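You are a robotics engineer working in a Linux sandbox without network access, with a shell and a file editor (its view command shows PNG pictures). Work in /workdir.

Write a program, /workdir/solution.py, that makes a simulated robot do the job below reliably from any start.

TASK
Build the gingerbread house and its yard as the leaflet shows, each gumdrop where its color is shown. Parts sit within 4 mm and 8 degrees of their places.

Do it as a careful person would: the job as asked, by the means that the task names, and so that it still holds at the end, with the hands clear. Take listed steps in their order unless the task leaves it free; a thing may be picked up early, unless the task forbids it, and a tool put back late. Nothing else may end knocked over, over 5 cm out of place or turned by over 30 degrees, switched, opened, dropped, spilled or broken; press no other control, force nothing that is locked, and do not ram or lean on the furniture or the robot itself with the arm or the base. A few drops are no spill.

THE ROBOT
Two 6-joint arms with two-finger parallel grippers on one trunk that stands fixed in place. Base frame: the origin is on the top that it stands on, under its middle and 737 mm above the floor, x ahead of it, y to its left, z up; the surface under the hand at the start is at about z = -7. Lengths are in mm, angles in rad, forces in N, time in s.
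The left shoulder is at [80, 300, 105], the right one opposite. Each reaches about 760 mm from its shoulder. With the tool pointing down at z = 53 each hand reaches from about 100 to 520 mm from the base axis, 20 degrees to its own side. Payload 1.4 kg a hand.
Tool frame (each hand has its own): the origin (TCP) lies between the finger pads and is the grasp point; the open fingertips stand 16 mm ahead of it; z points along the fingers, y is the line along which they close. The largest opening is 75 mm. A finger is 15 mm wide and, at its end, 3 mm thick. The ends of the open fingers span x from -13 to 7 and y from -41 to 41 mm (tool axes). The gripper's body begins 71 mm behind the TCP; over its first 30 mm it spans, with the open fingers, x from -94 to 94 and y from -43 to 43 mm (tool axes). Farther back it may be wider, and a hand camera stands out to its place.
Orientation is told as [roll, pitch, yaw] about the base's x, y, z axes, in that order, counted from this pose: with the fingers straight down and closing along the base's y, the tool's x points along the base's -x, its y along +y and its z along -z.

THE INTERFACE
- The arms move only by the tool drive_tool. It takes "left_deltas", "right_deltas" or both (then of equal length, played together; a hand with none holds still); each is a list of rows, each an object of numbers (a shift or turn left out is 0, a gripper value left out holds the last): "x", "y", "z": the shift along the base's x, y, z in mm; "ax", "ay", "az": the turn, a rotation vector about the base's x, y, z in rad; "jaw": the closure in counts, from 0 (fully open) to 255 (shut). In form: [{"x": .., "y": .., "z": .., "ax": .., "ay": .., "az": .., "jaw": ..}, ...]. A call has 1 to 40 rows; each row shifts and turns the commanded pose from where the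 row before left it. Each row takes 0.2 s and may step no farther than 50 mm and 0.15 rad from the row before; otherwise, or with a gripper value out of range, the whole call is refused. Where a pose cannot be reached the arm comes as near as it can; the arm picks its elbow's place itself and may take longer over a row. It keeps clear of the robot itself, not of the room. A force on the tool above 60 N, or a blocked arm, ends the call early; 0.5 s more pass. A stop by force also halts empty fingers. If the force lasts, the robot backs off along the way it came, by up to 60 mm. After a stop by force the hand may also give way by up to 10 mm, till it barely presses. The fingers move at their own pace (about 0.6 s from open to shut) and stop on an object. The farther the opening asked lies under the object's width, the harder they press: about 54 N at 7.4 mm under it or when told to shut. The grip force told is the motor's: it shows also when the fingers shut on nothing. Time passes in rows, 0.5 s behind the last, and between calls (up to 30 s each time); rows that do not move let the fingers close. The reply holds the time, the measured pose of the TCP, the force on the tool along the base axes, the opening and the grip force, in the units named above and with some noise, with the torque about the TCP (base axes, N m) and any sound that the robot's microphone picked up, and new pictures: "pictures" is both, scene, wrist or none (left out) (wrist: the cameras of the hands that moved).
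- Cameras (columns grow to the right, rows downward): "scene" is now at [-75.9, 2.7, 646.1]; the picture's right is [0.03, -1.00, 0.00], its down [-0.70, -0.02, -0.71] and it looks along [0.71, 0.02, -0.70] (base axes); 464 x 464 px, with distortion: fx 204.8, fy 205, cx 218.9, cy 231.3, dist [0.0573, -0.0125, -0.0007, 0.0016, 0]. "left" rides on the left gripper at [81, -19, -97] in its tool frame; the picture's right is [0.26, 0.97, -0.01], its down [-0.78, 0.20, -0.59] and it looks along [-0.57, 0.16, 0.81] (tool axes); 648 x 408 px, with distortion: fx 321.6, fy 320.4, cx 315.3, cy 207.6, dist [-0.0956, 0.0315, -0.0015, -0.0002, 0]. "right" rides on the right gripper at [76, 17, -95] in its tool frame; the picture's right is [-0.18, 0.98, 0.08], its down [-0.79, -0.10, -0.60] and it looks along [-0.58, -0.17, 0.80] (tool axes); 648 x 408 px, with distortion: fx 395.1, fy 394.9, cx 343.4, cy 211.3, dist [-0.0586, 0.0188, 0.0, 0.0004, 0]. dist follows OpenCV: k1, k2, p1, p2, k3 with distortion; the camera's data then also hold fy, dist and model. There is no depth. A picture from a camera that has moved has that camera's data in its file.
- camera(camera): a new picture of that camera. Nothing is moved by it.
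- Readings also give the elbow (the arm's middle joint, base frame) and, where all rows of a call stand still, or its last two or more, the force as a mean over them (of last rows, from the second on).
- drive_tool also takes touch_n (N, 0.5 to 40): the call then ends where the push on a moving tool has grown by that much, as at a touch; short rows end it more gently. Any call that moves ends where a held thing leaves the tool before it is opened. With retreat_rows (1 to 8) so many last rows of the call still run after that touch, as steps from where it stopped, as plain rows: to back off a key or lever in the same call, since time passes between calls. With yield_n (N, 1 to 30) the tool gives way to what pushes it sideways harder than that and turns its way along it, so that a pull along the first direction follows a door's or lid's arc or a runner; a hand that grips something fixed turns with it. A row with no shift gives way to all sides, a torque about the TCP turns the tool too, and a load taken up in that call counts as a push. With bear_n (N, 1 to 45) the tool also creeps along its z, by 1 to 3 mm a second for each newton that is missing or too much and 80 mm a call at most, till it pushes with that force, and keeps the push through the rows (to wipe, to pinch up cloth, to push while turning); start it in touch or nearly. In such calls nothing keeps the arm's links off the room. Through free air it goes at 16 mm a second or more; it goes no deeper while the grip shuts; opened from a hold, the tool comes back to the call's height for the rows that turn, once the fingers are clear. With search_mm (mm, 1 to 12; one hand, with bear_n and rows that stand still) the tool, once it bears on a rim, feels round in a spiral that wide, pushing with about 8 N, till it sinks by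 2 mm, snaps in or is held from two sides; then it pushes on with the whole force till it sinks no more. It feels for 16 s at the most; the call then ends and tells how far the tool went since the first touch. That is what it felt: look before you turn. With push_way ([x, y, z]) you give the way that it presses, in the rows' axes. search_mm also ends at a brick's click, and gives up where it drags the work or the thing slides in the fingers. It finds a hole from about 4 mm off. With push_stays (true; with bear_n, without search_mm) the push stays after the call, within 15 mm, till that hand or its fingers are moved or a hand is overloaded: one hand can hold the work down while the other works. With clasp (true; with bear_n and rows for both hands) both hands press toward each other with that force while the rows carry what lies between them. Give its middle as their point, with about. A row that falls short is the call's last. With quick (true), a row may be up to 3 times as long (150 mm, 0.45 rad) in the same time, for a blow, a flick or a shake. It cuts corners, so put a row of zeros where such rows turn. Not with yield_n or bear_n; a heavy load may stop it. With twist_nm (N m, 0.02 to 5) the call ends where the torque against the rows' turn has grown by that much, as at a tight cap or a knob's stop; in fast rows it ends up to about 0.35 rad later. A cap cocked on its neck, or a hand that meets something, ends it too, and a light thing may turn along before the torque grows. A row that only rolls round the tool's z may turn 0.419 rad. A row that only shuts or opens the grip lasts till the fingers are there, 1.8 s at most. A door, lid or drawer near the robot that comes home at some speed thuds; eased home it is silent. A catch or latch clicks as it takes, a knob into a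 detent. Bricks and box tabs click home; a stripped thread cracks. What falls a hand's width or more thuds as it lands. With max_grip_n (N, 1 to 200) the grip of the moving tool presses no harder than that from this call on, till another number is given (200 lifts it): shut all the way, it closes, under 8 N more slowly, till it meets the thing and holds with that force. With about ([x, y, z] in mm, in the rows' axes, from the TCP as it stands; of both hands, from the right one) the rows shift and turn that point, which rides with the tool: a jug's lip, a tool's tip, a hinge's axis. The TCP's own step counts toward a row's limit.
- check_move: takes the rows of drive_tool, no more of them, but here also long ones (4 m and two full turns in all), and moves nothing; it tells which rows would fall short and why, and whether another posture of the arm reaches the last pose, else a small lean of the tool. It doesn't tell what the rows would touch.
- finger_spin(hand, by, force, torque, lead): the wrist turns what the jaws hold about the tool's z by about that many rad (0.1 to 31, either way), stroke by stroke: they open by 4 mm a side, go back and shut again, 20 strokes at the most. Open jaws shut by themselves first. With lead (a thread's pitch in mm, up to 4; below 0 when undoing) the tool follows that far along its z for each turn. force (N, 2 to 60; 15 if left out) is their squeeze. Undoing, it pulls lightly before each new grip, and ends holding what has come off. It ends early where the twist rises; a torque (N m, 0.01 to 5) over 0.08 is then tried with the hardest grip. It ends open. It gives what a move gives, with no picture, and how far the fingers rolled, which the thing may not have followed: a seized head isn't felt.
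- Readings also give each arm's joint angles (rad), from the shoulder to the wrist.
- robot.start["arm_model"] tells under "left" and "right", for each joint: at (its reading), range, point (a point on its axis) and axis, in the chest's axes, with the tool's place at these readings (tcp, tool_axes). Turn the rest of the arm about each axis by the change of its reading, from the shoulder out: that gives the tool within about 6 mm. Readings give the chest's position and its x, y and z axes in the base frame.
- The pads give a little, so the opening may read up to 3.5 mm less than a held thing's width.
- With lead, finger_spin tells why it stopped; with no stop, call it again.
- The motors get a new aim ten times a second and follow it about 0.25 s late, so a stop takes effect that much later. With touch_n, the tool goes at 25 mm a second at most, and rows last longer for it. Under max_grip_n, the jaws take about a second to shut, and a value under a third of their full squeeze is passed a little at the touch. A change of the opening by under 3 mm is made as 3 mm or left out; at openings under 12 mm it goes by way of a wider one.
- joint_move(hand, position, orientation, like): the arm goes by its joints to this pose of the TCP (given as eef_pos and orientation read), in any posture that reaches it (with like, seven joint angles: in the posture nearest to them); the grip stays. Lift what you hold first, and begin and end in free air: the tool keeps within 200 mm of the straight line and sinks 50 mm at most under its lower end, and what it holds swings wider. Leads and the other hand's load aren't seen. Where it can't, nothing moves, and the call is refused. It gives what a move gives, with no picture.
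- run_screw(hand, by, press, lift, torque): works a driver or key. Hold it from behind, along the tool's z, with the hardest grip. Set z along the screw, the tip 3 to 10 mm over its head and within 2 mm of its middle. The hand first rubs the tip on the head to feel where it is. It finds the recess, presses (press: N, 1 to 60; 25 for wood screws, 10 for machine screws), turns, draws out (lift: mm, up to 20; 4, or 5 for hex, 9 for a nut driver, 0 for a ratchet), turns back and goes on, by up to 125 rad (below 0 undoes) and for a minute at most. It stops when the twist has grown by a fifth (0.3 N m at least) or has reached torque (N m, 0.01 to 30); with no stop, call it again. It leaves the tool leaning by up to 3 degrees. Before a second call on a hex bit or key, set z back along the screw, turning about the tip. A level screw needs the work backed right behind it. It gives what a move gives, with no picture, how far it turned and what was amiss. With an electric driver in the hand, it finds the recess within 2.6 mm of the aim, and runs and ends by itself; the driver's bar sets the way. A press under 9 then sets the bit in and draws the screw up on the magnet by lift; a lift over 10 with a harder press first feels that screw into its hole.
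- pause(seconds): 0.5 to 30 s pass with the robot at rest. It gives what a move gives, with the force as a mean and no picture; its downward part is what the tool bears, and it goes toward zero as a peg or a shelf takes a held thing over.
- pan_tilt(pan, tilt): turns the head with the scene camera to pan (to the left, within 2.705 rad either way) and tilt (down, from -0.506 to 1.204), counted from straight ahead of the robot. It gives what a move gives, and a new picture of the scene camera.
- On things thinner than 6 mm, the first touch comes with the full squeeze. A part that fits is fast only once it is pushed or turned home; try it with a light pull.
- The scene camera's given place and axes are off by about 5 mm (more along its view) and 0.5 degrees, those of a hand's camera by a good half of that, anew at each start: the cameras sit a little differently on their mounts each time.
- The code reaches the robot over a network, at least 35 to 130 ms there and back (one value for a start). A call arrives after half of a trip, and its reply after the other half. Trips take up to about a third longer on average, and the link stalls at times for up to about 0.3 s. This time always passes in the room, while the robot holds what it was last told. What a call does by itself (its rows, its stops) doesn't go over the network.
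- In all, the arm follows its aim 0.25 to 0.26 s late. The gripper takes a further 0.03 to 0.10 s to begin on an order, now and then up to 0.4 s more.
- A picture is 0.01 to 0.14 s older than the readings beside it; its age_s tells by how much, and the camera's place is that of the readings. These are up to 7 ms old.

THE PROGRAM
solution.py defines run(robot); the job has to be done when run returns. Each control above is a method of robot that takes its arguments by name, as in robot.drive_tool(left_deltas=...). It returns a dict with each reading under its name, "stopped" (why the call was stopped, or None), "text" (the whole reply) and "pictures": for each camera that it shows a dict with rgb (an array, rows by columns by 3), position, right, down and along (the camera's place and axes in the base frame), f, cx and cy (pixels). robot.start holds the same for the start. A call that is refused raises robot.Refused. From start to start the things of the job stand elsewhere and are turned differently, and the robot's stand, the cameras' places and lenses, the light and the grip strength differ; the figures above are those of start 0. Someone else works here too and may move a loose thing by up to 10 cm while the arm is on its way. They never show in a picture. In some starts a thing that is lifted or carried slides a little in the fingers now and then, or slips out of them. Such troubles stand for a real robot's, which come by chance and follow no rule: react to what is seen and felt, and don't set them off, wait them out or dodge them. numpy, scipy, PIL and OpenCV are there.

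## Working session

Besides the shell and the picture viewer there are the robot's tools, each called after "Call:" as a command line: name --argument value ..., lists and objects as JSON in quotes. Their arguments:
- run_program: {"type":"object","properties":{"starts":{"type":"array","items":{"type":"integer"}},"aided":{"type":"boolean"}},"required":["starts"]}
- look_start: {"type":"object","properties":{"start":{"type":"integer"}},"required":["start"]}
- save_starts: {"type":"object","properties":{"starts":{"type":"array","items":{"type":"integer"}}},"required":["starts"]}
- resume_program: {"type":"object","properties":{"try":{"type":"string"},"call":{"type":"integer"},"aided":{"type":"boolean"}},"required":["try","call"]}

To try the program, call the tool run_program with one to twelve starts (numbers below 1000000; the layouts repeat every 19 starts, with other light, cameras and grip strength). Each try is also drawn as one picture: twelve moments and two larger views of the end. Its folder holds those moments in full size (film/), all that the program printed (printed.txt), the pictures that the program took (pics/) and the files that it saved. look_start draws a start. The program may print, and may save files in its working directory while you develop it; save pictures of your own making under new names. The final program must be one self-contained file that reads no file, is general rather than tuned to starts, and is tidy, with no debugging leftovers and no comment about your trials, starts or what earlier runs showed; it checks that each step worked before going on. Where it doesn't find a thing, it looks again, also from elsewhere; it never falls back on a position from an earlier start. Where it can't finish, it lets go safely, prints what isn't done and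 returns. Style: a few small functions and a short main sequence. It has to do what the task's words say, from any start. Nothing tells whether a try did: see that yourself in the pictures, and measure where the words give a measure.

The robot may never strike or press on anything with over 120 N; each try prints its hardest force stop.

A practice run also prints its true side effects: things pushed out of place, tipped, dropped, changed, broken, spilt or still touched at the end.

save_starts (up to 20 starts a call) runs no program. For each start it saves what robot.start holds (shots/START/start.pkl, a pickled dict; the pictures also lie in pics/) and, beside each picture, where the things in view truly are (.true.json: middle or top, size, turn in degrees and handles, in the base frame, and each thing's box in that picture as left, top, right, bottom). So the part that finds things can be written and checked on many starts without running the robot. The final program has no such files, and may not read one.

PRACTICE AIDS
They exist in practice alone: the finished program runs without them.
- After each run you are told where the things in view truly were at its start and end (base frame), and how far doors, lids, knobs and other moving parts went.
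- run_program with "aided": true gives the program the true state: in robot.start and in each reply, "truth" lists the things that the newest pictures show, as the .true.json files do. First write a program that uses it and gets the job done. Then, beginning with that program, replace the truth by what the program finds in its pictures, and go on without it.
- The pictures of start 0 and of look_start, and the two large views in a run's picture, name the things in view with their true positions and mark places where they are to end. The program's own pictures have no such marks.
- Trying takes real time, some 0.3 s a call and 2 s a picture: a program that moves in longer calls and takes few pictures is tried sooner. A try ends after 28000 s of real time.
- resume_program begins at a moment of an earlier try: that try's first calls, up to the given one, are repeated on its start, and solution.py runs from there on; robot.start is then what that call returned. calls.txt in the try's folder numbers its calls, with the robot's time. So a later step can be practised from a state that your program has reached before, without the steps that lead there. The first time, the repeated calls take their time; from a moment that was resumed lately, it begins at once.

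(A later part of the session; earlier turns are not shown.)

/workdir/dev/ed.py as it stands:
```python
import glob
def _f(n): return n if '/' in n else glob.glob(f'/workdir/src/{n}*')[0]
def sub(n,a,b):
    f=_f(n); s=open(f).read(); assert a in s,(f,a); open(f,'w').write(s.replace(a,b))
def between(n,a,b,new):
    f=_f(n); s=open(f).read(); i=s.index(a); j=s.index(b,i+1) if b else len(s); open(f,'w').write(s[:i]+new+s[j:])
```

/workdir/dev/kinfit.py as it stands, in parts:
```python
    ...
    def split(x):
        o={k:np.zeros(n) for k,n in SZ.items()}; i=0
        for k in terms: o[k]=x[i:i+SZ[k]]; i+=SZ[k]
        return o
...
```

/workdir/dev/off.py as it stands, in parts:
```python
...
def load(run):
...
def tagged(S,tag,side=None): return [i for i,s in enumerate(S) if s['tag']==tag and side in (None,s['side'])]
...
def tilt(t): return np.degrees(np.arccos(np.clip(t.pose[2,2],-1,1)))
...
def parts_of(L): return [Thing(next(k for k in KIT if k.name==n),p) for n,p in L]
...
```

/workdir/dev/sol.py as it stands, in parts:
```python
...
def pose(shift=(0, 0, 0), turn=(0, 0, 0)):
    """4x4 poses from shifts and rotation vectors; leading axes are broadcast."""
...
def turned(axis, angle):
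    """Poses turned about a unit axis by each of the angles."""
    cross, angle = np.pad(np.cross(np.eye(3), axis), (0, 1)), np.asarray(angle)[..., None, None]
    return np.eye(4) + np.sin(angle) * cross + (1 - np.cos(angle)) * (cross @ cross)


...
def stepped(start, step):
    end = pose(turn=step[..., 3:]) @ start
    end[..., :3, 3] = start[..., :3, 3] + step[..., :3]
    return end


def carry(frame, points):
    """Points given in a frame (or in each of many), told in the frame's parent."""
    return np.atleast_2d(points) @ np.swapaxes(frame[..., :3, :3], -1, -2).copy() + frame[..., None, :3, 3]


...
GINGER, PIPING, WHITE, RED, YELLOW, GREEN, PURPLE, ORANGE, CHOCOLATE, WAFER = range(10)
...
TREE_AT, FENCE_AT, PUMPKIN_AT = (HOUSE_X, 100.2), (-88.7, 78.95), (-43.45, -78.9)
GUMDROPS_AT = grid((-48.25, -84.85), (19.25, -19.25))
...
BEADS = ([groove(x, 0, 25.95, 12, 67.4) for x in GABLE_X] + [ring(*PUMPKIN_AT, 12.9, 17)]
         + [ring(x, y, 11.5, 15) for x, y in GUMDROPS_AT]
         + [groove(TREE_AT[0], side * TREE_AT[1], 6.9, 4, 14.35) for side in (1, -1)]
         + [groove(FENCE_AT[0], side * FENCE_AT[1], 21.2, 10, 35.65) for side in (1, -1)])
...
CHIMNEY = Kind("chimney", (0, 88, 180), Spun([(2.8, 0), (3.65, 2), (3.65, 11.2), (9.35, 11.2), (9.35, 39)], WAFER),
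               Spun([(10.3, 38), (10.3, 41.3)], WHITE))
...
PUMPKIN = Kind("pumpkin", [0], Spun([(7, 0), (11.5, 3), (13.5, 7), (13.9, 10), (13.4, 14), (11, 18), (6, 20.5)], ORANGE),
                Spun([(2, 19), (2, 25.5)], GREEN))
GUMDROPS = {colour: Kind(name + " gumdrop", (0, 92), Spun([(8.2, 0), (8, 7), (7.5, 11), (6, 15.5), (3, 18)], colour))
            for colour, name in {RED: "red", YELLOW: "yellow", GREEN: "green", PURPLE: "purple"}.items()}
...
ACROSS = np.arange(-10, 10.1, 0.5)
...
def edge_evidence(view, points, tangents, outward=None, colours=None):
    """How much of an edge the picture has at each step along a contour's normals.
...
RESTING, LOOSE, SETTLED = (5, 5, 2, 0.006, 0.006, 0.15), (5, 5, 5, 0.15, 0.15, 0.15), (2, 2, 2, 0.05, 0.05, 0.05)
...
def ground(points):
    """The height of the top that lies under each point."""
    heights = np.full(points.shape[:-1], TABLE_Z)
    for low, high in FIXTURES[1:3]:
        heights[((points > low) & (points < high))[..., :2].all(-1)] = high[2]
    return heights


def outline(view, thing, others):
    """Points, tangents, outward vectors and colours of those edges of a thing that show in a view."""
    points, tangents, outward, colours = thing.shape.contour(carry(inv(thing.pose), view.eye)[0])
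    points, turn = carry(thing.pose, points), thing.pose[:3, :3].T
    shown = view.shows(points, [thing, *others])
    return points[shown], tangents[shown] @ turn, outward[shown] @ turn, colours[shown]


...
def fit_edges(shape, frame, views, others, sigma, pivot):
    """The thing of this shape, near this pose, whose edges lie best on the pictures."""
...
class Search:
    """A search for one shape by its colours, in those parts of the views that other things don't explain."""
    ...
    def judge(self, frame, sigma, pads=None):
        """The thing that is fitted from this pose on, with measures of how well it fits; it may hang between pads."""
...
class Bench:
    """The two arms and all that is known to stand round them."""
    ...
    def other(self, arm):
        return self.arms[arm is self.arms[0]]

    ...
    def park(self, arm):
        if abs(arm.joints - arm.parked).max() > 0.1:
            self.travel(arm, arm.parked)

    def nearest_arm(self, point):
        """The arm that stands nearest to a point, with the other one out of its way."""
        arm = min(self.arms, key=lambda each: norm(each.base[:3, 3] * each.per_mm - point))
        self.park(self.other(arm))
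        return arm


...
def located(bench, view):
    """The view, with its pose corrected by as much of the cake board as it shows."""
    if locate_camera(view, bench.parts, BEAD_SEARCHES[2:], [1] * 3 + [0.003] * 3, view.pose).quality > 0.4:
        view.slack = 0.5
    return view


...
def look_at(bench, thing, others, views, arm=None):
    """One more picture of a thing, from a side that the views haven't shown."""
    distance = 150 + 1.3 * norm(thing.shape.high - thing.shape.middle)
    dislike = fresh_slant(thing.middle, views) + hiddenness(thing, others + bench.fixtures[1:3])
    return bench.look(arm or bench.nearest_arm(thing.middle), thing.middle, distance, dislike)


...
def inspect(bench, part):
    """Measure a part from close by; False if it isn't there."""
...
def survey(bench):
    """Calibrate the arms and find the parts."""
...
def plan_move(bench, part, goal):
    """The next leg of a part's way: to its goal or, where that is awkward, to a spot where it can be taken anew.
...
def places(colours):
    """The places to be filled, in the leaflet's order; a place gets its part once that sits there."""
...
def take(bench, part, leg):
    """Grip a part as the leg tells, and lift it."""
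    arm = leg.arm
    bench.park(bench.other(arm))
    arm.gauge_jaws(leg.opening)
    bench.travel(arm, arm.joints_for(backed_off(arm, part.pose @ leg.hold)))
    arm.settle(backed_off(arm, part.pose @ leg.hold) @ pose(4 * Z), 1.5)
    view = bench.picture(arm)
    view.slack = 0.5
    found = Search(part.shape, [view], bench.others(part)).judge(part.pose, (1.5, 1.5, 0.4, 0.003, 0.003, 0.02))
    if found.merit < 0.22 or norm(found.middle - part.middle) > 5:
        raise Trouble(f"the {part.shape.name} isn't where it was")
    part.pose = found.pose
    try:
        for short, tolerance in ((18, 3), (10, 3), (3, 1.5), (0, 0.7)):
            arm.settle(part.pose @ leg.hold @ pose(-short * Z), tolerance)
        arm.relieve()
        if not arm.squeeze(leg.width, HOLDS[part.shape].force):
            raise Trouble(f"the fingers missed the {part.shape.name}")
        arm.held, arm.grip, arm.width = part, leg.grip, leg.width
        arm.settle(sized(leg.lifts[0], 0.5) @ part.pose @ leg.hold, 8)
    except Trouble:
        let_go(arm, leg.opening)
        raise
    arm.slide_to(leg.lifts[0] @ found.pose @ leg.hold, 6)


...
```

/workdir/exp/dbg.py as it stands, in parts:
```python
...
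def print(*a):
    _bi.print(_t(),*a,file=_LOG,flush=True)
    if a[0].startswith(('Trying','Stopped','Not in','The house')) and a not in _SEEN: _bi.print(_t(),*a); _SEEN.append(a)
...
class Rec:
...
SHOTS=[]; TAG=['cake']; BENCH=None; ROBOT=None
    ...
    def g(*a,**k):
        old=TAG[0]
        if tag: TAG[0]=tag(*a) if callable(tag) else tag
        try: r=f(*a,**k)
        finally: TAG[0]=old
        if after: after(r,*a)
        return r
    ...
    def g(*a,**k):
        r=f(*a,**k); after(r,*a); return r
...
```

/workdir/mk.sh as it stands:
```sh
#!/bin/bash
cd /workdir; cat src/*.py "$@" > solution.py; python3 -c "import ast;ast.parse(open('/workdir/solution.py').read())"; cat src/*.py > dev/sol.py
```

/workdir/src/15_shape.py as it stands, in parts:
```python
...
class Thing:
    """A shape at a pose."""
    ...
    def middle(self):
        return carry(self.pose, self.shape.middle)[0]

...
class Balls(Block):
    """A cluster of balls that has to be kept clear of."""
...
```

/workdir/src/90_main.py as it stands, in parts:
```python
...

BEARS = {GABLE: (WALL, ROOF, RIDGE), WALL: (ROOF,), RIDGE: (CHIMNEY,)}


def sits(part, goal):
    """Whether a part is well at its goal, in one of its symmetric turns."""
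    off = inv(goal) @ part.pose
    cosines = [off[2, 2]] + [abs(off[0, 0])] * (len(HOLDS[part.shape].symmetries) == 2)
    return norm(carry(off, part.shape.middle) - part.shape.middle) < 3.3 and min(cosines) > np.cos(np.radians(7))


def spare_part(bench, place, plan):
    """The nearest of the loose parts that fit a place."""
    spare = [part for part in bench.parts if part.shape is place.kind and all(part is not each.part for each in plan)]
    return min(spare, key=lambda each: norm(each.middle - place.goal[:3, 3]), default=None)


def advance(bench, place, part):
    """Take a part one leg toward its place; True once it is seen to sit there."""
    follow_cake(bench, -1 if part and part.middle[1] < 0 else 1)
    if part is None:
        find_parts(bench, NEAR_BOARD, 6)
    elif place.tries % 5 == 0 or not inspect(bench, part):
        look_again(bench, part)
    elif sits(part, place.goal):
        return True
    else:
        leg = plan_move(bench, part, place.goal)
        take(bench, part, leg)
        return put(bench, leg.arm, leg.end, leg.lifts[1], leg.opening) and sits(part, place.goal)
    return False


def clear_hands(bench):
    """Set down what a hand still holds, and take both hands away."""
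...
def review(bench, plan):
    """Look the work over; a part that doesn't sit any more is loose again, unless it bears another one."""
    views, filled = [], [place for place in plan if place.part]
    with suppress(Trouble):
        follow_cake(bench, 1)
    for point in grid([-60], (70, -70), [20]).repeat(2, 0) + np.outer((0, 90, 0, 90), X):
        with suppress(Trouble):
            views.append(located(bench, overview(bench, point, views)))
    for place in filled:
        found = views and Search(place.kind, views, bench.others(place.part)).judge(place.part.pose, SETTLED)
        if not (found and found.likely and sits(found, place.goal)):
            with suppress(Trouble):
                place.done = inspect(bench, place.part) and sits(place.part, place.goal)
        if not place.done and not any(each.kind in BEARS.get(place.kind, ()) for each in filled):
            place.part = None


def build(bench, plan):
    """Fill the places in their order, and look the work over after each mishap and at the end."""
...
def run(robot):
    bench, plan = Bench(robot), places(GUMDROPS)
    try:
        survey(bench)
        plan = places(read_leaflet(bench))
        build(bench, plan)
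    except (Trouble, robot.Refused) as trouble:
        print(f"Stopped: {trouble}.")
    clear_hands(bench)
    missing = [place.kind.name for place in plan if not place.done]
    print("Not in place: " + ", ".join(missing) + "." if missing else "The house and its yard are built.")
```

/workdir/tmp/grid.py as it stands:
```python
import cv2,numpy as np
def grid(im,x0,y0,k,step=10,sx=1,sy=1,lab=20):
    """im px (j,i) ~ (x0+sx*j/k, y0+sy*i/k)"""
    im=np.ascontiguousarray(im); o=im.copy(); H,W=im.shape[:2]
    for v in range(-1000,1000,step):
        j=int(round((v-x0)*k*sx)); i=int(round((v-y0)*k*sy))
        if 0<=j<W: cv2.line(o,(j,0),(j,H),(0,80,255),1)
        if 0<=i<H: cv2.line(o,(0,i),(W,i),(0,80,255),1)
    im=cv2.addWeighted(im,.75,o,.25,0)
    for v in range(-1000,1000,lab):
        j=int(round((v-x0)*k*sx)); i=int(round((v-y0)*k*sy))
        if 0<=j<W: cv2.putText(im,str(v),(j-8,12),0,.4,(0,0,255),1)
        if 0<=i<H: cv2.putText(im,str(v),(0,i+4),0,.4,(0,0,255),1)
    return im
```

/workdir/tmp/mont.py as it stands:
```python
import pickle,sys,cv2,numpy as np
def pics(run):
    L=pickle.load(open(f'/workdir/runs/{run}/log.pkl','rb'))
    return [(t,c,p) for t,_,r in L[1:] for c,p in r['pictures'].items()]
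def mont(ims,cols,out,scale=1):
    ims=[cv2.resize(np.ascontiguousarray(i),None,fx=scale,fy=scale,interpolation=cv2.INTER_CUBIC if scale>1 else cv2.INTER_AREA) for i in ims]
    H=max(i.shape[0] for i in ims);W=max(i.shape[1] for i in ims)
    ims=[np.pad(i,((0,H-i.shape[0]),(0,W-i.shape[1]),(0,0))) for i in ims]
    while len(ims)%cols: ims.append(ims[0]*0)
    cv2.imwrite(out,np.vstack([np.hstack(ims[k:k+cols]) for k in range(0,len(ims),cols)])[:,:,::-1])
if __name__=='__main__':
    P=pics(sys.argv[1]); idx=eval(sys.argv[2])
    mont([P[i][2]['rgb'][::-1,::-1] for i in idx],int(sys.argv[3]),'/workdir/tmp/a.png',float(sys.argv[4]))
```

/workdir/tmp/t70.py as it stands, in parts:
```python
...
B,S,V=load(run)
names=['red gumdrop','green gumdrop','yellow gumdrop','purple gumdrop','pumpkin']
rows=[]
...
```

```bash
cd /workdir && export OMP_NUM_THREADS=1 && cat > tmp/t71.py <<'E'
"""collect labelled cases: located views per small part"""
import sys; sys.path[:0]=['dev','tmp']
from off import *
def slim(v):
    v.__dict__.pop('colours',None); v.__dict__.pop('over_table',None); return v
cases=[]
for run in [f'055_start{i}' for i in (310,311,312,313)]+[f'054_start{i}' for i in (222,301,302,303,305,307)]:
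    B,S,V=load(run); cache={}
    def L(i):
        if i not in cache:
            keep=B.parts; B.parts=parts_of(S[i]['parts']); cache[i]=slim(located(B,V(i))); cache[i].parts=S[i]['parts']; B.parts=keep
        return cache[i]
    for part in B.parts:
        n=part.shape.name
        if 'gumdrop' not in n and n!='pumpkin': continue
        last=max(i for i,s in enumerate(S) if s['tag']=='put '+n)
        lean=tagged(S,'lean '+n)
        tr=[t['tilt'] for s in S[last+1:] for t in s['truth'] or [] if n in t['name']]
        cases.append(dict(run=run,name=n,tilt=tr[0] if tr else None,put=[L(last-1),L(last)],more=[L(i) for i in lean or range(len(S)-4,len(S))],start=dict(S[last]['parts'])[n],pose=part.pose))
        print(run,n,set(tr),end='; ')
pickle.dump(cases,open('tmp/lean.pkl','wb'))
E
python3 tmp/t71.py; ls -la tmp/lean.pkl
cat > tmp/t72.py <<'E'
import sys; sys.path[:0]=['dev','tmp']
from off import *
C=pickle.load(open('tmp/lean.pkl','rb'))
for word in ('gumdrop','pumpkin'):
    R=[]
    for c in C:
        if word not in c['name'] or c['tilt'] or (c['run'],c['name'])==('054_start301','green gumdrop'): continue
        P=parts_of(c['more'][0].parts); p=[x for x in P if x.shape.name==c['name']][0]; O=[x for x in P if x is not p]
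        st=pose(p.middle*(1,1,0))
        vs=c['more']
        t=fit_edges(p.shape,st,vs,O,(2,2,.001,.0001,.0001,.0001),pose(p.middle))
        for v in vs:
            pts,tan,outw,col=outline(v,t,O)
            if not len(pts): continue
            _,_,nn,ev=edge_evidence(v,pts,tan,outw,col)
            mm=((pts-v.eye)@v.pose[:3,2])/v.lens[0,0]
            for q,e,m,o in zip(pts,ev,mm,outw):
                if o.any(): R.append((q[2],np.interp(np.arange(-2.5,2.6,.25),ACROSS*m,e)))
    z=np.array([r[0] for r in R]); E=np.array([r[1] for r in R])
    print(word,'       ',' '.join(f'{x:4.1f}' for x in np.arange(-2.5,2.6,.25)))
    for a in np.arange(-1,26,2):
        k=(z>=a)&(z<a+2)
        if k.sum()>20: print(f'z{a+1:3d} n{k.sum():5d}    ',' '.join(f'{x*100:4.0f}' for x in E[k].mean(0)))
E
python3 tmp/t72.py
```

```text
055_start310 red gumdrop {0}; 055_start310 green gumdrop {14}; 055_start310 purple gumdrop {0}; 055_start310 yellow gumdrop {0}; 055_start310 pumpkin {0}; 055_start311 red gumdrop {0}; 055_start311 green gumdrop {0}; 055_start311 purple gumdrop {0}; 055_start311 yellow gumdrop {0}; 055_start311 pumpkin {0}; 055_start312 red gumdrop {0}; 055_start312 yellow gumdrop {0}; 055_start312 green gumdrop {0}; 055_start312 purple gumdrop {0}; 055_start312 pumpkin {16}; 055_start313 pumpkin {0}; 055_start313 red gumdrop {0}; 055_start313 yellow gumdrop {0}; 055_start313 green gumdrop {0}; 055_start313 purple gumdrop {0}; 054_start222 red gumdrop set(); 054_start222 green gumdrop set(); 054_start222 purple gumdrop set(); 054_start222 pumpkin set(); 054_start222 yellow gumdrop set(); 054_start301 red gumdrop set(); 054_start301 yellow gumdrop set(); 054_start301 green gumdrop set(); 054_start301 purple gumdrop set(); 054_start301 pumpkin set(); 054_start302 pumpkin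 set(); 054_start302 red gumdrop set(); 054_start302 yellow gumdrop set(); 054_start302 green gumdrop set(); 054_start302 purple gumdrop set(); 054_start303 yellow gumdrop set(); 054_start303 pumpkin set(); 054_start303 red gumdrop set(); 054_start303 green gumdrop set(); 054_start303 purple gumdrop set(); 054_start305 pumpkin set(); 054_start305 yellow gumdrop set(); 054_start305 green gumdrop set(); 054_start305 red gumdrop set(); 054_start305 purple gumdrop set(); 054_start307 pumpkin set(); 054_start307 red gumdrop set(); 054_start307 yellow gumdrop set(); 054_start307 green gumdrop set(); 054_start307 purple gumdrop set(); -rw-r--r-- 1 agent agent 1125465668 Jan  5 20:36 tmp/lean.pkl
gumdrop         -2.5 -2.2 -2.0 -1.8 -1.5 -1.2 -1.0 -0.8 -0.5 -0.2  0.0  0.2  0.5  0.8  1.0  1.2  1.5  1.8  2.0  2.2  2.5
z  0 n 2302        8    8    7    8    9   10   11    9    7    6    6    5    4    4    4    3    3    3    3    2    3
z  2 n  260        4    5    5    6    7   12   17   15    9   10   19   21   13    9   10   11   10    9    7    6    4
z  4 n  258        3    4    5    5    8   13   18   15    9   10   19   23   15    8    9   10   10    9    8    6    5
z  6 n  339        3    3    4    5    8   13   18   15    9    9   19   23   16    9    8    9    8    8    7    7    6
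z  8 n  475        3    3    3    4    6   10   16   18   13    9   14   19   16    9    8    8    9    7    6    5    5
z 10 n  544        3    3    3    3    4    6   11   17   19   14    9   12   12    8    5    6    6    5    4    4    3
z 12 n  369        4    3    3    3    3    3    5    9   16   20   16    9    6    4    3    4    4    3    2    2    1
z 14 n  508        4    3    3    3    3    3    4    6   11   17   23   16    7    2    2    2    2    2    2    1    1
z 16 n 1528        4    3    3    3    2    2    3    7   13   19   21   13    6    4    3    2    2    2    1    1    1
z 18 n  194        4    3    4    4    4    4    5    7   12   17   20   14    7    2    2    1    1    2    2    2    2
pumpkin         -2.5 -2.2 -2.0 -1.8 -1.5 -1.2 -1.0 -0.8 -0.5 -0.2  0.0  0.2  0.5  0.8  1.0  1.2  1.5  1.8  2.0  2.2  2.5
z  2 n  105        4    6    7    9   10   10   10   10    9    7    6    6    5    4    3    2    1    2    2    2    2
z  4 n  268        4    4    5    6    7    9   11   13   13   12   10    9    7    5    4    3    2    1    1    1    2
z  6 n  156        5    5    6    7    8   11   13   13   11   11   12   10    7    6    6    5    3    2    2    2    2
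z  8 n  163        3    4    4    6    9   12   14   13   12   11   10    7    4    4    4    3    3    2    2    2    2
z 10 n  220        2    2    3    6   10   13   15   14   13   10    7    4    3    2    1    1    1    1    1    1    1
z 12 n   64        2    3    4    5    7    9   12   15   15   14   10    4    1    0    0    0    1    1    1    1    1
z 14 n  304        4    5    5    5    6    7    9   12   15   16   13    9    5    2    1    0    0    0    0    1    1
z 16 n   63        6    6    6    5    4    2    3    5    9   13   18   19   15   10    5    1    0    0    0    0    0
z 18 n  377        6    5    5    5    4    4    5    7    9   11   14   15   13   11    7    3    1    1    1    1    0
z 22 n   64        3    2    3    4    5    4    6    8   11   16   18   12    6    3    2    2    2    2    2    2    3
z 24 n  128        2    1    2    4    6    8    9   10   12   17   20   13    7    4    2    2    2    3    3    3    2
z 26 n  517        8    9    8    6    5    6    7    9   12   14   13    7    4    3    3    3    3    3    3    3    3
```

```bash
cd /workdir && export OMP_NUM_THREADS=1 && awk '/^class Block/,0' src/15_shape.py && cat > tmp/t73.py <<'E'
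import sys; sys.path[:0]=['dev','tmp']
from off import *
C=pickle.load(open('tmp/lean.pkl','rb'))
beads=[Thing(Balls(each[:, :3] + (each[0, 4] - each[0, 3]) * Z, each[:, 3])) for each in BEADS]
for c in C:
    if (c['run'],c['name'])==('054_start301','green gumdrop'): c['tilt']=12
    P=parts_of(c['more'][0].parts); p=[x for x in P if x.shape.name==c['name']][0]; O=[x for x in P if x is not p]+beads
    spots=np.r_[GUMDROPS_AT,[PUMPKIN_AT]]; g=pose(np.r_[spots[norm(spots-p.middle[:2],axis=1).argmin()],0]); mid=carry(g,p.shape.middle)[0]
    r=8.2 if 'gum' in c['name'] else 7
    line=f"{c['run'][-3:]} {c['name'][:6]:6s} {str(c['tilt']):4s}"
    for vs in (c['put'],c['more'][:2],c['more'][:4]):
        up=fit_edges(p.shape,g,vs,O,(1,1,.3,.01,.01,.01),pose(mid))
        ts=[fit_edges(p.shape,g@turned(Z,a)@pose((r-1.2)*X,0.24*Y)@pose(-r*X),vs,O,(1,1,.3,.01,.01,.01),pose(mid)) for a in np.arange(8)*np.pi/4]
        b=max(ts,key=lambda t:t.fit.quality)
        fr=max([fit_edges(p.shape,t.pose,vs,O,(2,2,2,.15,.15,.01),pose(mid)) for t in (up,b)],key=lambda t:t.fit.quality)
        se=fit_edges(p.shape,g,vs,O,SETTLED,pose(mid))
        line+=f" | q{up.fit.quality:.2f} d{100*(b.fit.quality-up.fit.quality):+5.1f} t{tilt(fr):4.1f} z{fr.middle[2]-mid[2]:+.1f} {se.middle[2]-mid[2]:+.1f}"
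    print(line,'<<<' if c['tilt'] else '')
E
python3 tmp/t73.py | sort -k2,2 -s | awk '{print}'
```

```text
class Block(Shape):
    """A plain box between two corners that only has to be kept clear of."""

    def __init__(self, low, high):
        self.low, self.high = np.array(low, float), np.array(high, float)
        self.middle = (self.low + self.high) / 2

    def distance(self, points):
        beyond = abs(points - self.middle) - (self.high - self.middle)
        return norm(beyond.clip(0), axis=-1) + beyond.max(-1).clip(max=0)


class Balls(Block):
    """A cluster of balls that has to be kept clear of."""

    def __init__(self, centres, radii):
        super().__init__((centres - radii[:, None]).min(0), (centres + radii[:, None]).max(0))
        self.centres, self.radii = centres, radii

    def distance(self, points):
        return (cdist(points.reshape(-1, 3), self.centres) - self.radii).min(1).reshape(points.shape[:-1])


310 green  14   | q0.46 d +5.1 t13.9 z+1.0 +0.5 | q0.45 d+14.5 t14.1 z+1.4 +1.1 | q0.44 d+19.2 t14.5 z+1.5 +1.3 <<<
311 green  0    | q0.67 d-24.9 t 0.4 z-0.1 -0.0 | q0.69 d-10.4 t 0.1 z+0.2 +0.3 | q0.72 d-23.9 t 0.9 z+0.1 +0.2 
312 green  0    | q0.55 d-14.1 t 1.8 z-0.6 -0.6 | q0.53 d -4.5 t 0.6 z-0.3 -0.3 | q0.58 d -8.9 t 1.4 z-0.2 -0.3 
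313 green  0    | q0.68 d-19.8 t 0.8 z-0.1 -0.1 | q0.63 d-11.3 t 0.9 z+0.3 +0.3 | q0.65 d-15.6 t 3.0 z+0.4 +0.4 
222 green  None | q0.62 d -1.5 t 1.2 z-1.2 -1.0 | q0.49 d -0.3 t14.4 z+1.2 -0.3 | q0.55 d -1.3 t15.1 z+1.2 -0.2 
301 green  12   | q0.60 d +2.1 t 1.8 z-0.2 -0.3 | q0.54 d -2.2 t13.8 z+1.3 -0.2 | q0.55 d +7.8 t13.4 z+1.2 +0.5 <<<
302 green  None | q0.66 d-14.9 t 0.8 z-0.6 -0.6 | q0.47 d -6.1 t 1.2 z-0.4 -0.5 | q0.64 d-11.0 t 1.9 z-0.4 -0.3 
303 green  None | q0.58 d -5.9 t 1.9 z-0.5 -0.4 | q0.43 d -2.2 t 1.4 z-0.2 -0.3 | q0.51 d -7.0 t 1.0 z-0.5 -0.5 
305 green  None | q0.46 d +2.0 t 2.4 z-1.4 -1.5 | q0.11 d+30.3 t13.8 z+1.6 +0.1 | q0.49 d +4.0 t 1.2 z-0.1 -0.1 
307 green  None | q0.51 d -7.3 t 0.7 z-0.8 -0.8 | q0.60 d -3.9 t 0.7 z-0.0 -0.0 | q0.66 d -8.4 t 0.9 z-0.3 -0.3 
310 pumpki 0    | q0.43 d -4.8 t 1.7 z-0.3 -0.4 | q0.49 d-11.2 t 1.1 z-0.1 -0.1 | q0.51 d-16.7 t 1.2 z-0.1 -0.1 
311 pumpki 0    | q0.46 d-14.4 t 0.3 z+0.2 +0.3 | q0.47 d -7.8 t 1.2 z+0.7 +0.7 | q0.47 d -9.2 t 0.9 z+0.6 +0.6 
312 pumpki 16   | q0.27 d+11.8 t17.6 z+1.7 +0.8 | q0.30 d+12.3 t16.7 z+1.4 +1.4 | q0.30 d+12.8 t16.1 z+1.7 +1.9 <<<
313 pumpki 0    | q0.36 d +8.9 t15.2 z+1.3 -0.3 | q0.56 d-13.8 t 1.0 z+0.4 +0.4 | q0.57 d-11.0 t 1.1 z+0.5 +0.4 
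222 pumpki None | q0.46 d -4.0 t 1.5 z-1.1 -1.1 | q0.46 d-11.3 t 0.9 z+0.2 +0.2 | q0.55 d -7.9 t 1.3 z+0.3 +0.4 
301 pumpki None | q0.43 d -9.7 t 1.7 z-0.1 -0.0 | q0.40 d -3.8 t 1.4 z-0.9 -0.9 | q0.48 d-12.2 t 0.7 z-0.8 -0.8 
302 pumpki None | q0.47 d-18.6 t 2.2 z-0.2 -0.1 | q0.24 d -3.3 t 0.1 z+0.0 +0.0 | q0.51 d-14.8 t 2.5 z-0.2 -0.1 
303 pumpki None | q0.47 d-10.0 t 1.0 z+0.1 +0.1 | q0.46 d -6.1 t 1.6 z-0.1 -0.0 | q0.49 d -6.5 t 1.5 z+0.0 -0.0 
305 pumpki None | q0.43 d-10.9 t 2.1 z-1.0 -0.8 | q0.40 d -9.6 t 2.0 z-0.2 -0.3 | q0.42 d -9.5 t 1.0 z-0.5 -0.5 
307 pumpki None | q0.54 d-16.1 t 2.5 z-0.0 -0.1 | q0.46 d -2.8 t 1.8 z-0.3 -0.3 | q0.53 d-14.0 t 0.6 z-0.3 -0.3 
310 purple 0    | q0.44 d -5.5 t 1.9 z-1.2 -1.3 | q0.60 d -9.4 t 1.9 z+0.1 +0.1 | q0.61 d-12.6 t 1.6 z+0.1 +0.1 
311 purple 0    | q0.61 d-11.1 t 0.3 z+0.2 +0.2 | q0.62 d-14.4 t 1.4 z+0.3 +0.3 | q0.68 d-19.7 t 1.0 z+0.3 +0.3 
312 purple 0    | q0.54 d -0.5 t 1.2 z+0.4 +0.5 | q0.59 d-10.2 t 1.1 z-0.1 -0.1 | q0.61 d-10.6 t 2.2 z-0.1 -0.1 
313 purple 0    | q0.42 d+11.4 t12.6 z+2.0 +1.0 | q0.66 d-17.6 t 0.9 z+0.3 +0.3 | q0.70 d-19.1 t 0.6 z+0.4 +0.4 
222 purple None | q0.61 d -5.8 t 0.8 z+0.3 +0.3 | q0.47 d -0.9 t 0.4 z-0.1 -0.2 | q0.56 d -6.4 t 1.1 z-0.4 -0.4 
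301 purple None | q0.70 d-14.7 t 1.1 z+0.0 +0.1 | q0.51 d +2.9 t14.3 z+1.5 -0.2 | q0.71 d-15.1 t 1.2 z-0.1 -0.1 
302 purple None | q0.63 d-11.0 t 1.4 z-0.7 -0.7 | q0.48 d -1.8 t 0.4 z-0.0 -0.0 | q0.64 d -6.3 t 1.3 z-0.1 -0.2 
303 purple None | q0.61 d-12.8 t 1.3 z-0.1 +0.0 | q0.47 d +4.8 t14.1 z+1.7 -0.0 | q0.58 d-10.7 t 1.1 z-0.2 -0.3 
305 purple None | q0.59 d -6.1 t 2.5 z+0.2 +0.1 | q0.51 d +0.8 t 0.7 z+0.1 +0.1 | q0.61 d -6.3 t 1.3 z-0.5 -0.5 
307 purple None | q0.58 d -7.6 t 2.6 z+0.4 +0.4 | q0.54 d +0.7 t12.8 z+2.1 +0.5 | q0.66 d -5.9 t11.6 z+0.9 +0.2 
310 red gu 0    | q0.55 d -7.4 t 0.5 z-0.7 -0.7 | q0.60 d -3.7 t 0.8 z-0.3 -0.4 | q0.65 d-13.8 t 1.2 z-0.4 -0.3 
311 red gu 0    | q0.61 d-11.4 t 1.1 z-0.5 -0.5 | q0.62 d-12.9 t 1.6 z-0.3 -0.4 | q0.67 d-15.1 t 0.9 z-0.2 -0.2 
312 red gu 0    | q0.56 d -6.7 t 0.1 z-0.6 -0.6 | q0.68 d -9.9 t 1.0 z-0.3 -0.3 | q0.65 d-16.5 t 0.9 z-0.5 -0.5 
313 red gu 0    | q0.66 d-11.2 t 2.0 z+0.2 +0.2 | q0.65 d-12.1 t 1.2 z+0.2 +0.2 | q0.73 d-21.4 t 1.1 z+0.3 +0.2 
222 red gu None | q0.51 d-12.8 t 0.8 z+0.1 +0.1 | q0.54 d -9.0 t 0.5 z+0.1 +0.1 | q0.54 d -9.0 t 0.5 z+0.1 +0.1 
301 red gu None | q0.47 d-14.0 t 0.8 z-0.4 -0.4 | q0.50 d -4.1 t 1.7 z-0.7 -0.6 | q0.60 d-14.6 t 2.0 z-0.6 -0.6 
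302 red gu None | q0.55 d -2.1 t 3.0 z-0.6 -0.6 | q0.48 d +0.5 t 0.5 z-0.2 -0.3 | q0.59 d-10.3 t 0.2 z-0.6 -0.6 
303 red gu None | q0.55 d +0.8 t15.6 z+1.4 -0.8 | q0.50 d +0.8 t 1.0 z-0.3 -0.3 | q0.59 d-12.0 t 2.1 z-0.2 -0.3 
305 red gu None | q0.46 d -5.5 t 0.4 z-1.0 -1.0 | q0.49 d +2.0 t 0.8 z-0.4 -0.6 | q0.49 d +2.0 t 0.8 z-0.4 -0.6 
307 red gu None | q0.58 d -7.4 t 0.3 z-0.7 -0.7 | q0.58 d -7.0 t 1.1 z-0.3 -0.3 | q0.65 d-10.9 t 1.7 z-0.4 -0.4 
310 yellow 0    | q0.42 d -1.5 t 1.2 z-1.9 -1.6 | q0.56 d-11.5 t 0.3 z-0.6 -0.6 | q0.57 d-15.4 t 1.4 z-0.7 -0.7 
311 yellow 0    | q0.55 d -8.7 t 0.7 z-0.6 -0.5 | q0.68 d-11.0 t 1.3 z-0.1 -0.2 | q0.69 d-15.8 t 0.1 z-0.2 -0.2 
312 yellow 0    | q0.49 d -1.0 t 1.7 z-0.9 -0.9 | q0.51 d -4.9 t 0.5 z-0.8 -0.8 | q0.53 d -8.6 t 0.5 z-0.8 -0.8 
313 yellow 0    | q0.62 d -9.0 t 1.1 z+0.6 +0.6 | q0.58 d -7.9 t 1.5 z+0.6 +0.5 | q0.64 d-17.4 t 1.2 z+0.4 +0.4 
222 yellow None | q0.61 d -5.6 t 0.9 z+0.4 +0.4 | q0.54 d -4.5 t 0.7 z-0.4 -0.5 | q0.62 d -8.0 t 1.5 z-0.0 -0.1 
301 yellow None | q0.63 d-12.7 t 1.1 z-1.0 -1.0 | q0.44 d +4.3 t15.1 z+1.2 -0.5 | q0.57 d -5.1 t 0.6 z-0.6 -0.4 
302 yellow None | q0.47 d -3.4 t 0.6 z-1.1 -1.1 | q0.30 d +5.7 t 0.2 z-1.3 -1.5 | q0.45 d -6.9 t 0.4 z-1.1 -1.1 
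303 yellow None | q0.63 d-13.1 t 3.1 z-0.1 -0.1 | q0.58 d -1.3 t 0.1 z-0.0 -0.0 | q0.58 d-11.9 t 1.8 z-0.2 -0.3 
305 yellow None | q0.46 d -8.8 t 0.7 z-0.0 -0.1 | q0.33 d +4.6 t12.7 z+1.6 -0.4 | q0.44 d -2.5 t 0.7 z-0.5 -0.5 
307 yellow None | q0.60 d -5.7 t 1.2 z-0.7 -0.6 | q0.54 d -0.4 t14.3 z+1.7 +0.2 | q0.59 d-10.9 t 0.8 z-0.4 -0.4 
```

```bash
cd /workdir && export OMP_NUM_THREADS=1 && cat > tmp/t74.py <<'E'
import sys,pickle; import numpy as np
for run in sys.argv[1:]:
    S=pickle.load(open(f'runs/{run}/shots.pkl','rb'))[0]; last=None; prev=None
    T=lambda p:np.degrees(np.arccos(min(1,p[2,2]/np.linalg.norm(p[:3,2]))))
    for s in S:
        if s['tag'].startswith('put') and 'found' in s and ('gum' in s['tag'] or 'pump' in s['tag']):
            n,p=s['found']; tr=[t['tilt'] for t in s['truth'] or [] if n in t['name']]
            if last!=s['tag']: print('\n',run[-3:],n[:6],end=': ')
            if prev is not p: print(f"{T(dict(s['parts'])[n]):.0f}>{T(p):.0f}/{tr[0] if tr else '-'}",end='  ')
            prev=p
        last=s['tag']
E
python3 tmp/t74.py 055_start31{0,1,2,3}; sed -n 60,188p src/70_plan.py
```

```text
 310 pumpki: 10>12/16  10>10/14  10>10/0  
 310 red gu: 92>92/91  92>92/92  92>92/92  92>92/92  
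 310 red gu: 28>28/28  29>29/29  28>29/0  
 310 red gu: 10>10/10  10>10/10  10>10/0  
 310 green : 9>9/9  9>9/9  9>9/9  9>9/14  
 310 yellow: 9>12/9  10>10/12  10>10/0  
 310 purple: 8>8/8  8>8/8  9>8/0  
 311 pumpki: 9>9/8  9>9/8  9>9/0  
 311 red gu: 11>9/11  11>11/14  11>11/14  11>11/0  
 311 green : 92>92/92  92>92/92  91>92/105  
 311 green : 92>92/86  92>92/86  92>92/92  
 311 green : 29>29/29  28>28/28  29>29/0  
 311 green : 10>10/9  10>10/10  10>9/0  
 311 yellow: 10>10/9  10>10/10  10>10/10  10>10/0  
 311 purple: 8>8/8  8>8/8  8>8/0  
 312 pumpki: 9>9/14  9>9/15  9>9/16  
 312 red gu: 10>10/10  11>11/10  10>10/0  
 312 green : 8>9/9  9>9/9  8>8/0  
 312 yellow: 9>9/9  9>9/9  9>10/9  9>9/0  
 312 purple: 12>11/11  11>11/11  11>11/0  
 313 pumpki: 8>8/8  8>8/-  8>8/-  
 313 red gu: 7>7/7  7>7/7  7>7/0  
 313 green : 29>29/28  29>29/28  29>29/28  29>29/0  
 313 green : 10>11/10  11>11/10  10>10/0  
 313 yellow: 8>8/8  8>8/8  8>8/0  
 313 purple: 11>11/11  11>11/11  12>12/12  12>11/0          if base < ground(frame[:3, 3]) + 6:
            self.things.append(Thing(Block((-25, -25, -20), (25, 25, 0)), pose((*frame[:2, 3], base))))
        self.things.append(Thing(part.shape, frame))
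        self.tools = self.holds.tools @ turned(X, askew)
        tools = self.frames @ self.tools[:, None]
        self.costs, downward = np.full(tools.shape[:2], np.inf), tools[..., 2, 2] < -0.25
        joints, margins = arm.reach(self.passages(tools[downward]))
        self.costs[downward] = (barred(margins[:, :-1].min(1) < 0.025) + 0.03 / margins.min(1).clip(0.025)
                                + 1 + tools[downward][:, 2, 2] + arm.reluctance(joints[:, 1]) + 40 * abs(askew))
        self.checked = np.isinf(self.costs)

    def passages(self, tools):
        """The poses that the hand passes on its way in and out."""
        lifted = [sized(self.lift, share) @ tools for share in (0.4, 1)]
        return np.stack([tools @ back for back in BACKED_OFF[:3]] + lifted + [tools @ BACKED_OFF[-1]], 1)

    def full_costs(self, rows):
        """The least cost of each of these holds, with what it adds that things stand near or in the camera's way."""
        which, turns = np.nonzero(~self.checked[rows])
        if len(which):
            joints = self.arm.joints_for(self.passages(self.frames[turns] @ self.tools[rows[which]]))
            openings = np.c_[self.holds.openings, self.holds.widths + 1][rows[which]].repeat((joints.shape[1], 1), 1)
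            centres, radii = self.arm.balls(np.hstack([joints, joints[:, :1]]), openings)
            gaps = np.minimum(clearance(self.things[:-1], centres[..., 3:, :], 1.25 * radii[3:], 8).min(1),
                              clearance(self.things[-1:], centres[:, :3], radii, 8).min(1) * 2)
            gaps = np.minimum(gaps, self.arm.gap_to_robot(joints, openings[:, :1]).min(1) / 3 - 1)
            self.costs[rows[which], turns] += barred(gaps < -1) + np.interp(gaps, (-1, 0.5, 1.5, 3, 8), (7, 1.5, 0.65, 0.25, 0))
            eyes = (self.arm.frames(joints[:, 1])[:, 6] @ self.arm.mount)[:, :3, 3]
            sight = np.linspace(self.things[-1].middle + 10 * Z, eyes, 12, axis=1)[:, 1:]
            self.costs[rows[which], turns] += ramp(clearance(self.things[:-1], sight, 0, 10), 9, 3)
            self.checked[rows] = True
        return self.costs[rows].min(1)


def plan_leg(start, end):
    """The best hold for taking a part from one site to another; its cost is infinite if there is none."""
    holds = start.holds
    rough = start.costs.min(1) + end.costs.min(1)
    best, cost = cheapest(holds.costs + rough, lambda rows: start.full_costs(rows) + end.full_costs(rows) - rough[rows])
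    if best is None:
        return SimpleNamespace(cost=cost)
    turn = holds.symmetries[start.costs[best].argmin()]
    return SimpleNamespace(arm=start.arm, hold=turn @ start.tools[best], grip=inv(turn @ end.tools[best]),
                           width=holds.widths[best], opening=holds.openings[best], lifts=(start.lift, end.lift),
                           end=end.frames[end.costs[best].argmin()] @ inv(turn), cost=cost)


def stages(bench, part, count=600):
    """Poses in which the part can stand on a free, level spot beside the cake board; the freest come first."""
    spots = RANDOM.uniform((-200, -400, 0), (180, 400, 0), (count, 3))
    frames = pose(spots + np.outer(ground(spots), Z)) @ turned(Z, RANDOM.uniform(0, 2 * np.pi, count))
    under = ground(carry(frames, grid(*zip(part.shape.low - 12, part.shape.high + 12))))
    gaps = clearance(bench.scenery(part)[2:], carry(frames, part.shape.skin[:150, :3]), 0, 40)
    usable = (np.ptp(under, axis=1) == 0) & (gaps > 12)
    return frames[usable][np.argsort((abs(spots[:, 1]) / 12 - under[:, 0] / 2 - gaps + RANDOM.uniform(0, 30, count))[usable])]


def grounded(shape, frame):
    """The pose, shifted so that the shape rests on the origin."""
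    return pose(-carry(frame, shape.middle)[0] * (X + Y) - carry(frame, shape.edges[:, :3]).min(0) * Z) @ frame


def righting(part):
    """The least turn, as a rotation vector, that brings a part to stand or to lie flat."""
    ups = (part.pose @ HOLDS[part.shape].symmetries @ inv(part.shape.stances[:2, None]))[..., :3, 2].reshape(-1, 3)
    up = ups[ups[:, 2].argmax()]
    return unit(np.cross(up, Z)) * np.arccos(up[2].clip(-1, 1))


def sites(bench, part, frame, askew=0.0):
    return [Site(bench, arm, part, frame, askew) for arm in bench.arms]


def best_leg(starts, ends):
    return min(map(plan_leg, starts, itertools.cycle(ends)), key=lambda leg: leg.cost)


def nearest_stance(part):
    """The stance that a part is nearest to, and whether it lies in that."""
    stance = min(part.shape.stances[:2], key=lambda each: abs(each[2, 2] - part.pose[2, 2]))
    return stance, stance[2, 2] < 0.5


def detours(part, spots):
    """Ways by a spot: how the part is set down, how it then rests, where it goes next (if not to its goal), and a cost.

    A gumdrop that lies is set down leaning, so that it tips onto its base."""
    stance, lies = nearest_stance(part)
    lean = pose(4 * Z, 0.5 * Y) if lies and part.shape in GUMDROPS.values() else np.eye(4)
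    if part.shape is not CHIMNEY:
        yield from ((stage @ lean, stage, None, 0) for stage in spots[:30])
    if lies:
        yield from ((stage @ stance, stage @ stance, stage @ lean if lean[2, 3] else None, 3) for stage in spots[:20])


def best_way(bench, part, starts, ends, spots):
    """The first leg of the best way, which is the direct one or a detour."""
    best = best_leg(starts, ends)
    least = best.cost - 1
    for tried, (down, rest, onward, extra) in enumerate(detours(part, spots)):
        if least < 1.5 + 0.25 * tried:
            break
        middles = sites(bench, part, rest)
        later = best_leg(middles, ends if onward is None else sites(bench, part, onward)).cost + extra
        if later < least:
            first = best_leg(starts, middles if np.allclose(down, rest) else sites(bench, part, down))
            if first.cost + later < least:
                best, least = first, first.cost + later
    return best


def plan_move(bench, part, goal):
    """The next leg of a part's way: to its goal or, where that is awkward, to a spot where it can be taken anew.

    A plate that stands too far away for a square grip is taken a little askew. Where no whole way is found,
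    a part is set down nearer to a stance, and the way goes on from how it then rests."""
    starts, ends, spots = sites(bench, part, part.pose), sites(bench, part, goal), stages(bench, part)
    if best_leg(starts, ends).cost > 4 and not nearest_stance(part)[1] and len(HOLDS[part.shape].symmetries) == 2:
        starts += [site for askew in (0.06, -0.06, 0.12, -0.12) for site in sites(bench, part, part.pose, askew)]
    best = best_way(bench, part, starts, ends, spots)
    for share, stage in zip(np.linspace(1, 0, 60), itertools.cycle(spots)):
        if np.isinf(best.cost):
            turn = pose(turn=RANDOM.normal(share * righting(part), 0.15))
            best = best_leg(starts, sites(bench, part, stage @ grounded(part.shape, turn @ part.pose)))
    if np.isinf(best.cost):
        raise Trouble(f"no hand can take the {part.shape.name} to its place")
    return best
```

```bash
cd /workdir && grep -c "def leans" src/90_main.py; PYTHONPATH=dev python3 - <<'E'
from ed import *
sub('60','''    def nearest_arm(self, point):''','''    def make_room(self, arm):
        """Park the other arm; if this one bars its way, this one is parked first."""
        try:
            self.park(self.other(arm))
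        except Trouble:
            self.park(arm)
            self.park(self.other(arm))

    def nearest_arm(self, point):''')
sub('60','''        self.park(self.other(arm))
        return arm''','''        self.make_room(arm)
        return arm''')
sub('80','bench.park(bench.other(arm))','bench.make_room(arm)')
sub('90','''RIDGE: (CHIMNEY,)}
''','''RIDGE: (CHIMNEY,)}
HUNG_ON_A_BEAD = turned(Z, np.arange(8) * np.pi / 4) @ pose(6.8 * X, 0.24 * Y) @ pose(-8 * X)
''')
sub('90','''def spare_part(''','''def leans(bench, part, goal, views=()):
    """Whether a round part hangs on a bead of its ring; it is looked at from more sides till it clearly stands upright."""
    def fitted(frame):
        return fit_edges(part.shape, frame, views, others + bench.cake[1:], (1, 1, 0.3, 0.01, 0.01, 0.01), pose(part.middle))

    if part.shape not in (PUMPKIN, *GUMDROPS.values()):
        return False
    others, views = bench.others(part), list(views)
    for count, lead in ((2 - len(views), 0.06), (1, 0.06), (1, 0.04), (1, 0)):
        for _ in range(count):
            views.append(located(bench, look_at(bench, part, others, views)))
        tipped = max(map(fitted, goal @ HUNG_ON_A_BEAD), key=lambda thing: thing.fit.quality)
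        if fitted(goal).fit.quality > tipped.fit.quality + lead:
            return False
    part.pose = tipped.pose
    return True


def spare_part(''')
sub('90','''    elif sits(part, place.goal):
        return True
    else:
        leg = plan_move(bench, part, place.goal)
        take(bench, part, leg)
        return put(bench, leg.arm, leg.end, leg.lifts[1], leg.opening) and sits(part, place.goal)
''','''    elif sits(part, place.goal) and not leans(bench, part, place.goal):
        return True
    else:
        leg = plan_move(bench, part, place.goal)
        take(bench, part, leg)
        seen = put(bench, leg.arm, leg.end, leg.lifts[1], leg.opening)
        return seen and sits(part, place.goal) and not leans(bench, part, place.goal)
''')
between('90','''    for place in filled:
        found =''','''        if not place.done and not any''','''    for place in filled:
        part, goal = place.part, place.goal
        found = views and Search(place.kind, views, bench.others(part)).judge(part.pose, SETTLED)
        with suppress(Trouble):
            there = found and found.likely and sits(found, goal) or inspect(bench, part) and sits(part, goal)
            place.done = there and not leans(bench, part, goal, views)
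''')
E
cat >> exp/dbg.py <<'E'
        last={}
        for s in SHOTS:
            for t in s['truth'] or []:
                last[(t['name'],)+tuple(np.round(np.array(t['centre'][:2])/12))]=(s['call'],t)
        L=[f"{t['name'].split()[-1][:5]}:{t['tilt']}" for c,t in last.values() if c>=min(s['call'] for s in SHOTS[-4:])-30 and 'board' not in t['name']]
        if L: _bi.print('TRUE TILTS',*L)
_leans=leans
def leans(b,p,*a):
    n=len(SHOTS); old=TAG[0]; TAG[0]='lean '+p.shape.name
    try: r=_leans(b,p,*a)
    finally: TAG[0]=old
    if len(SHOTS)>n: print('Trying: LEANS' if r else '  upright',p.shape.name,len(SHOTS)-n,str({t['tilt'] for s in SHOTS[n:] for t in s['truth'] or [] if p.shape.name in t['name']}))
    return r
E
cat > exp/lean.py <<'E'


_put=put; _SPOILT=set(); _rng=np.random.default_rng(5)
def put(bench,arm,end,*a):
    if ground(end[:3,3])==0 and arm.held.shape.name not in _SPOILT:
        _SPOILT.add(arm.held.shape.name); d=turned(Z,_rng.uniform(0,6.28))[:3,0]
        end=stepped(end,np.r_[_rng.uniform(1.8,2.6)*d+2*Z,_rng.uniform(.24,.28)*np.cross(d,Z)])
    return _put(bench,arm,end,*a)
def main(robot):
    bench=Bench(robot); survey(bench); plan=places((RED,GREEN,YELLOW,PURPLE))[12:]
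    build(bench,plan); clear_hands(bench); print('The house',str([p.done for p in plan]))
E
./mk.sh exp/dbg.py exp/lean.py; awk 'length>130' src/*.py | wc -l; rm tmp/lean.pkl
```

```text
0
1
```

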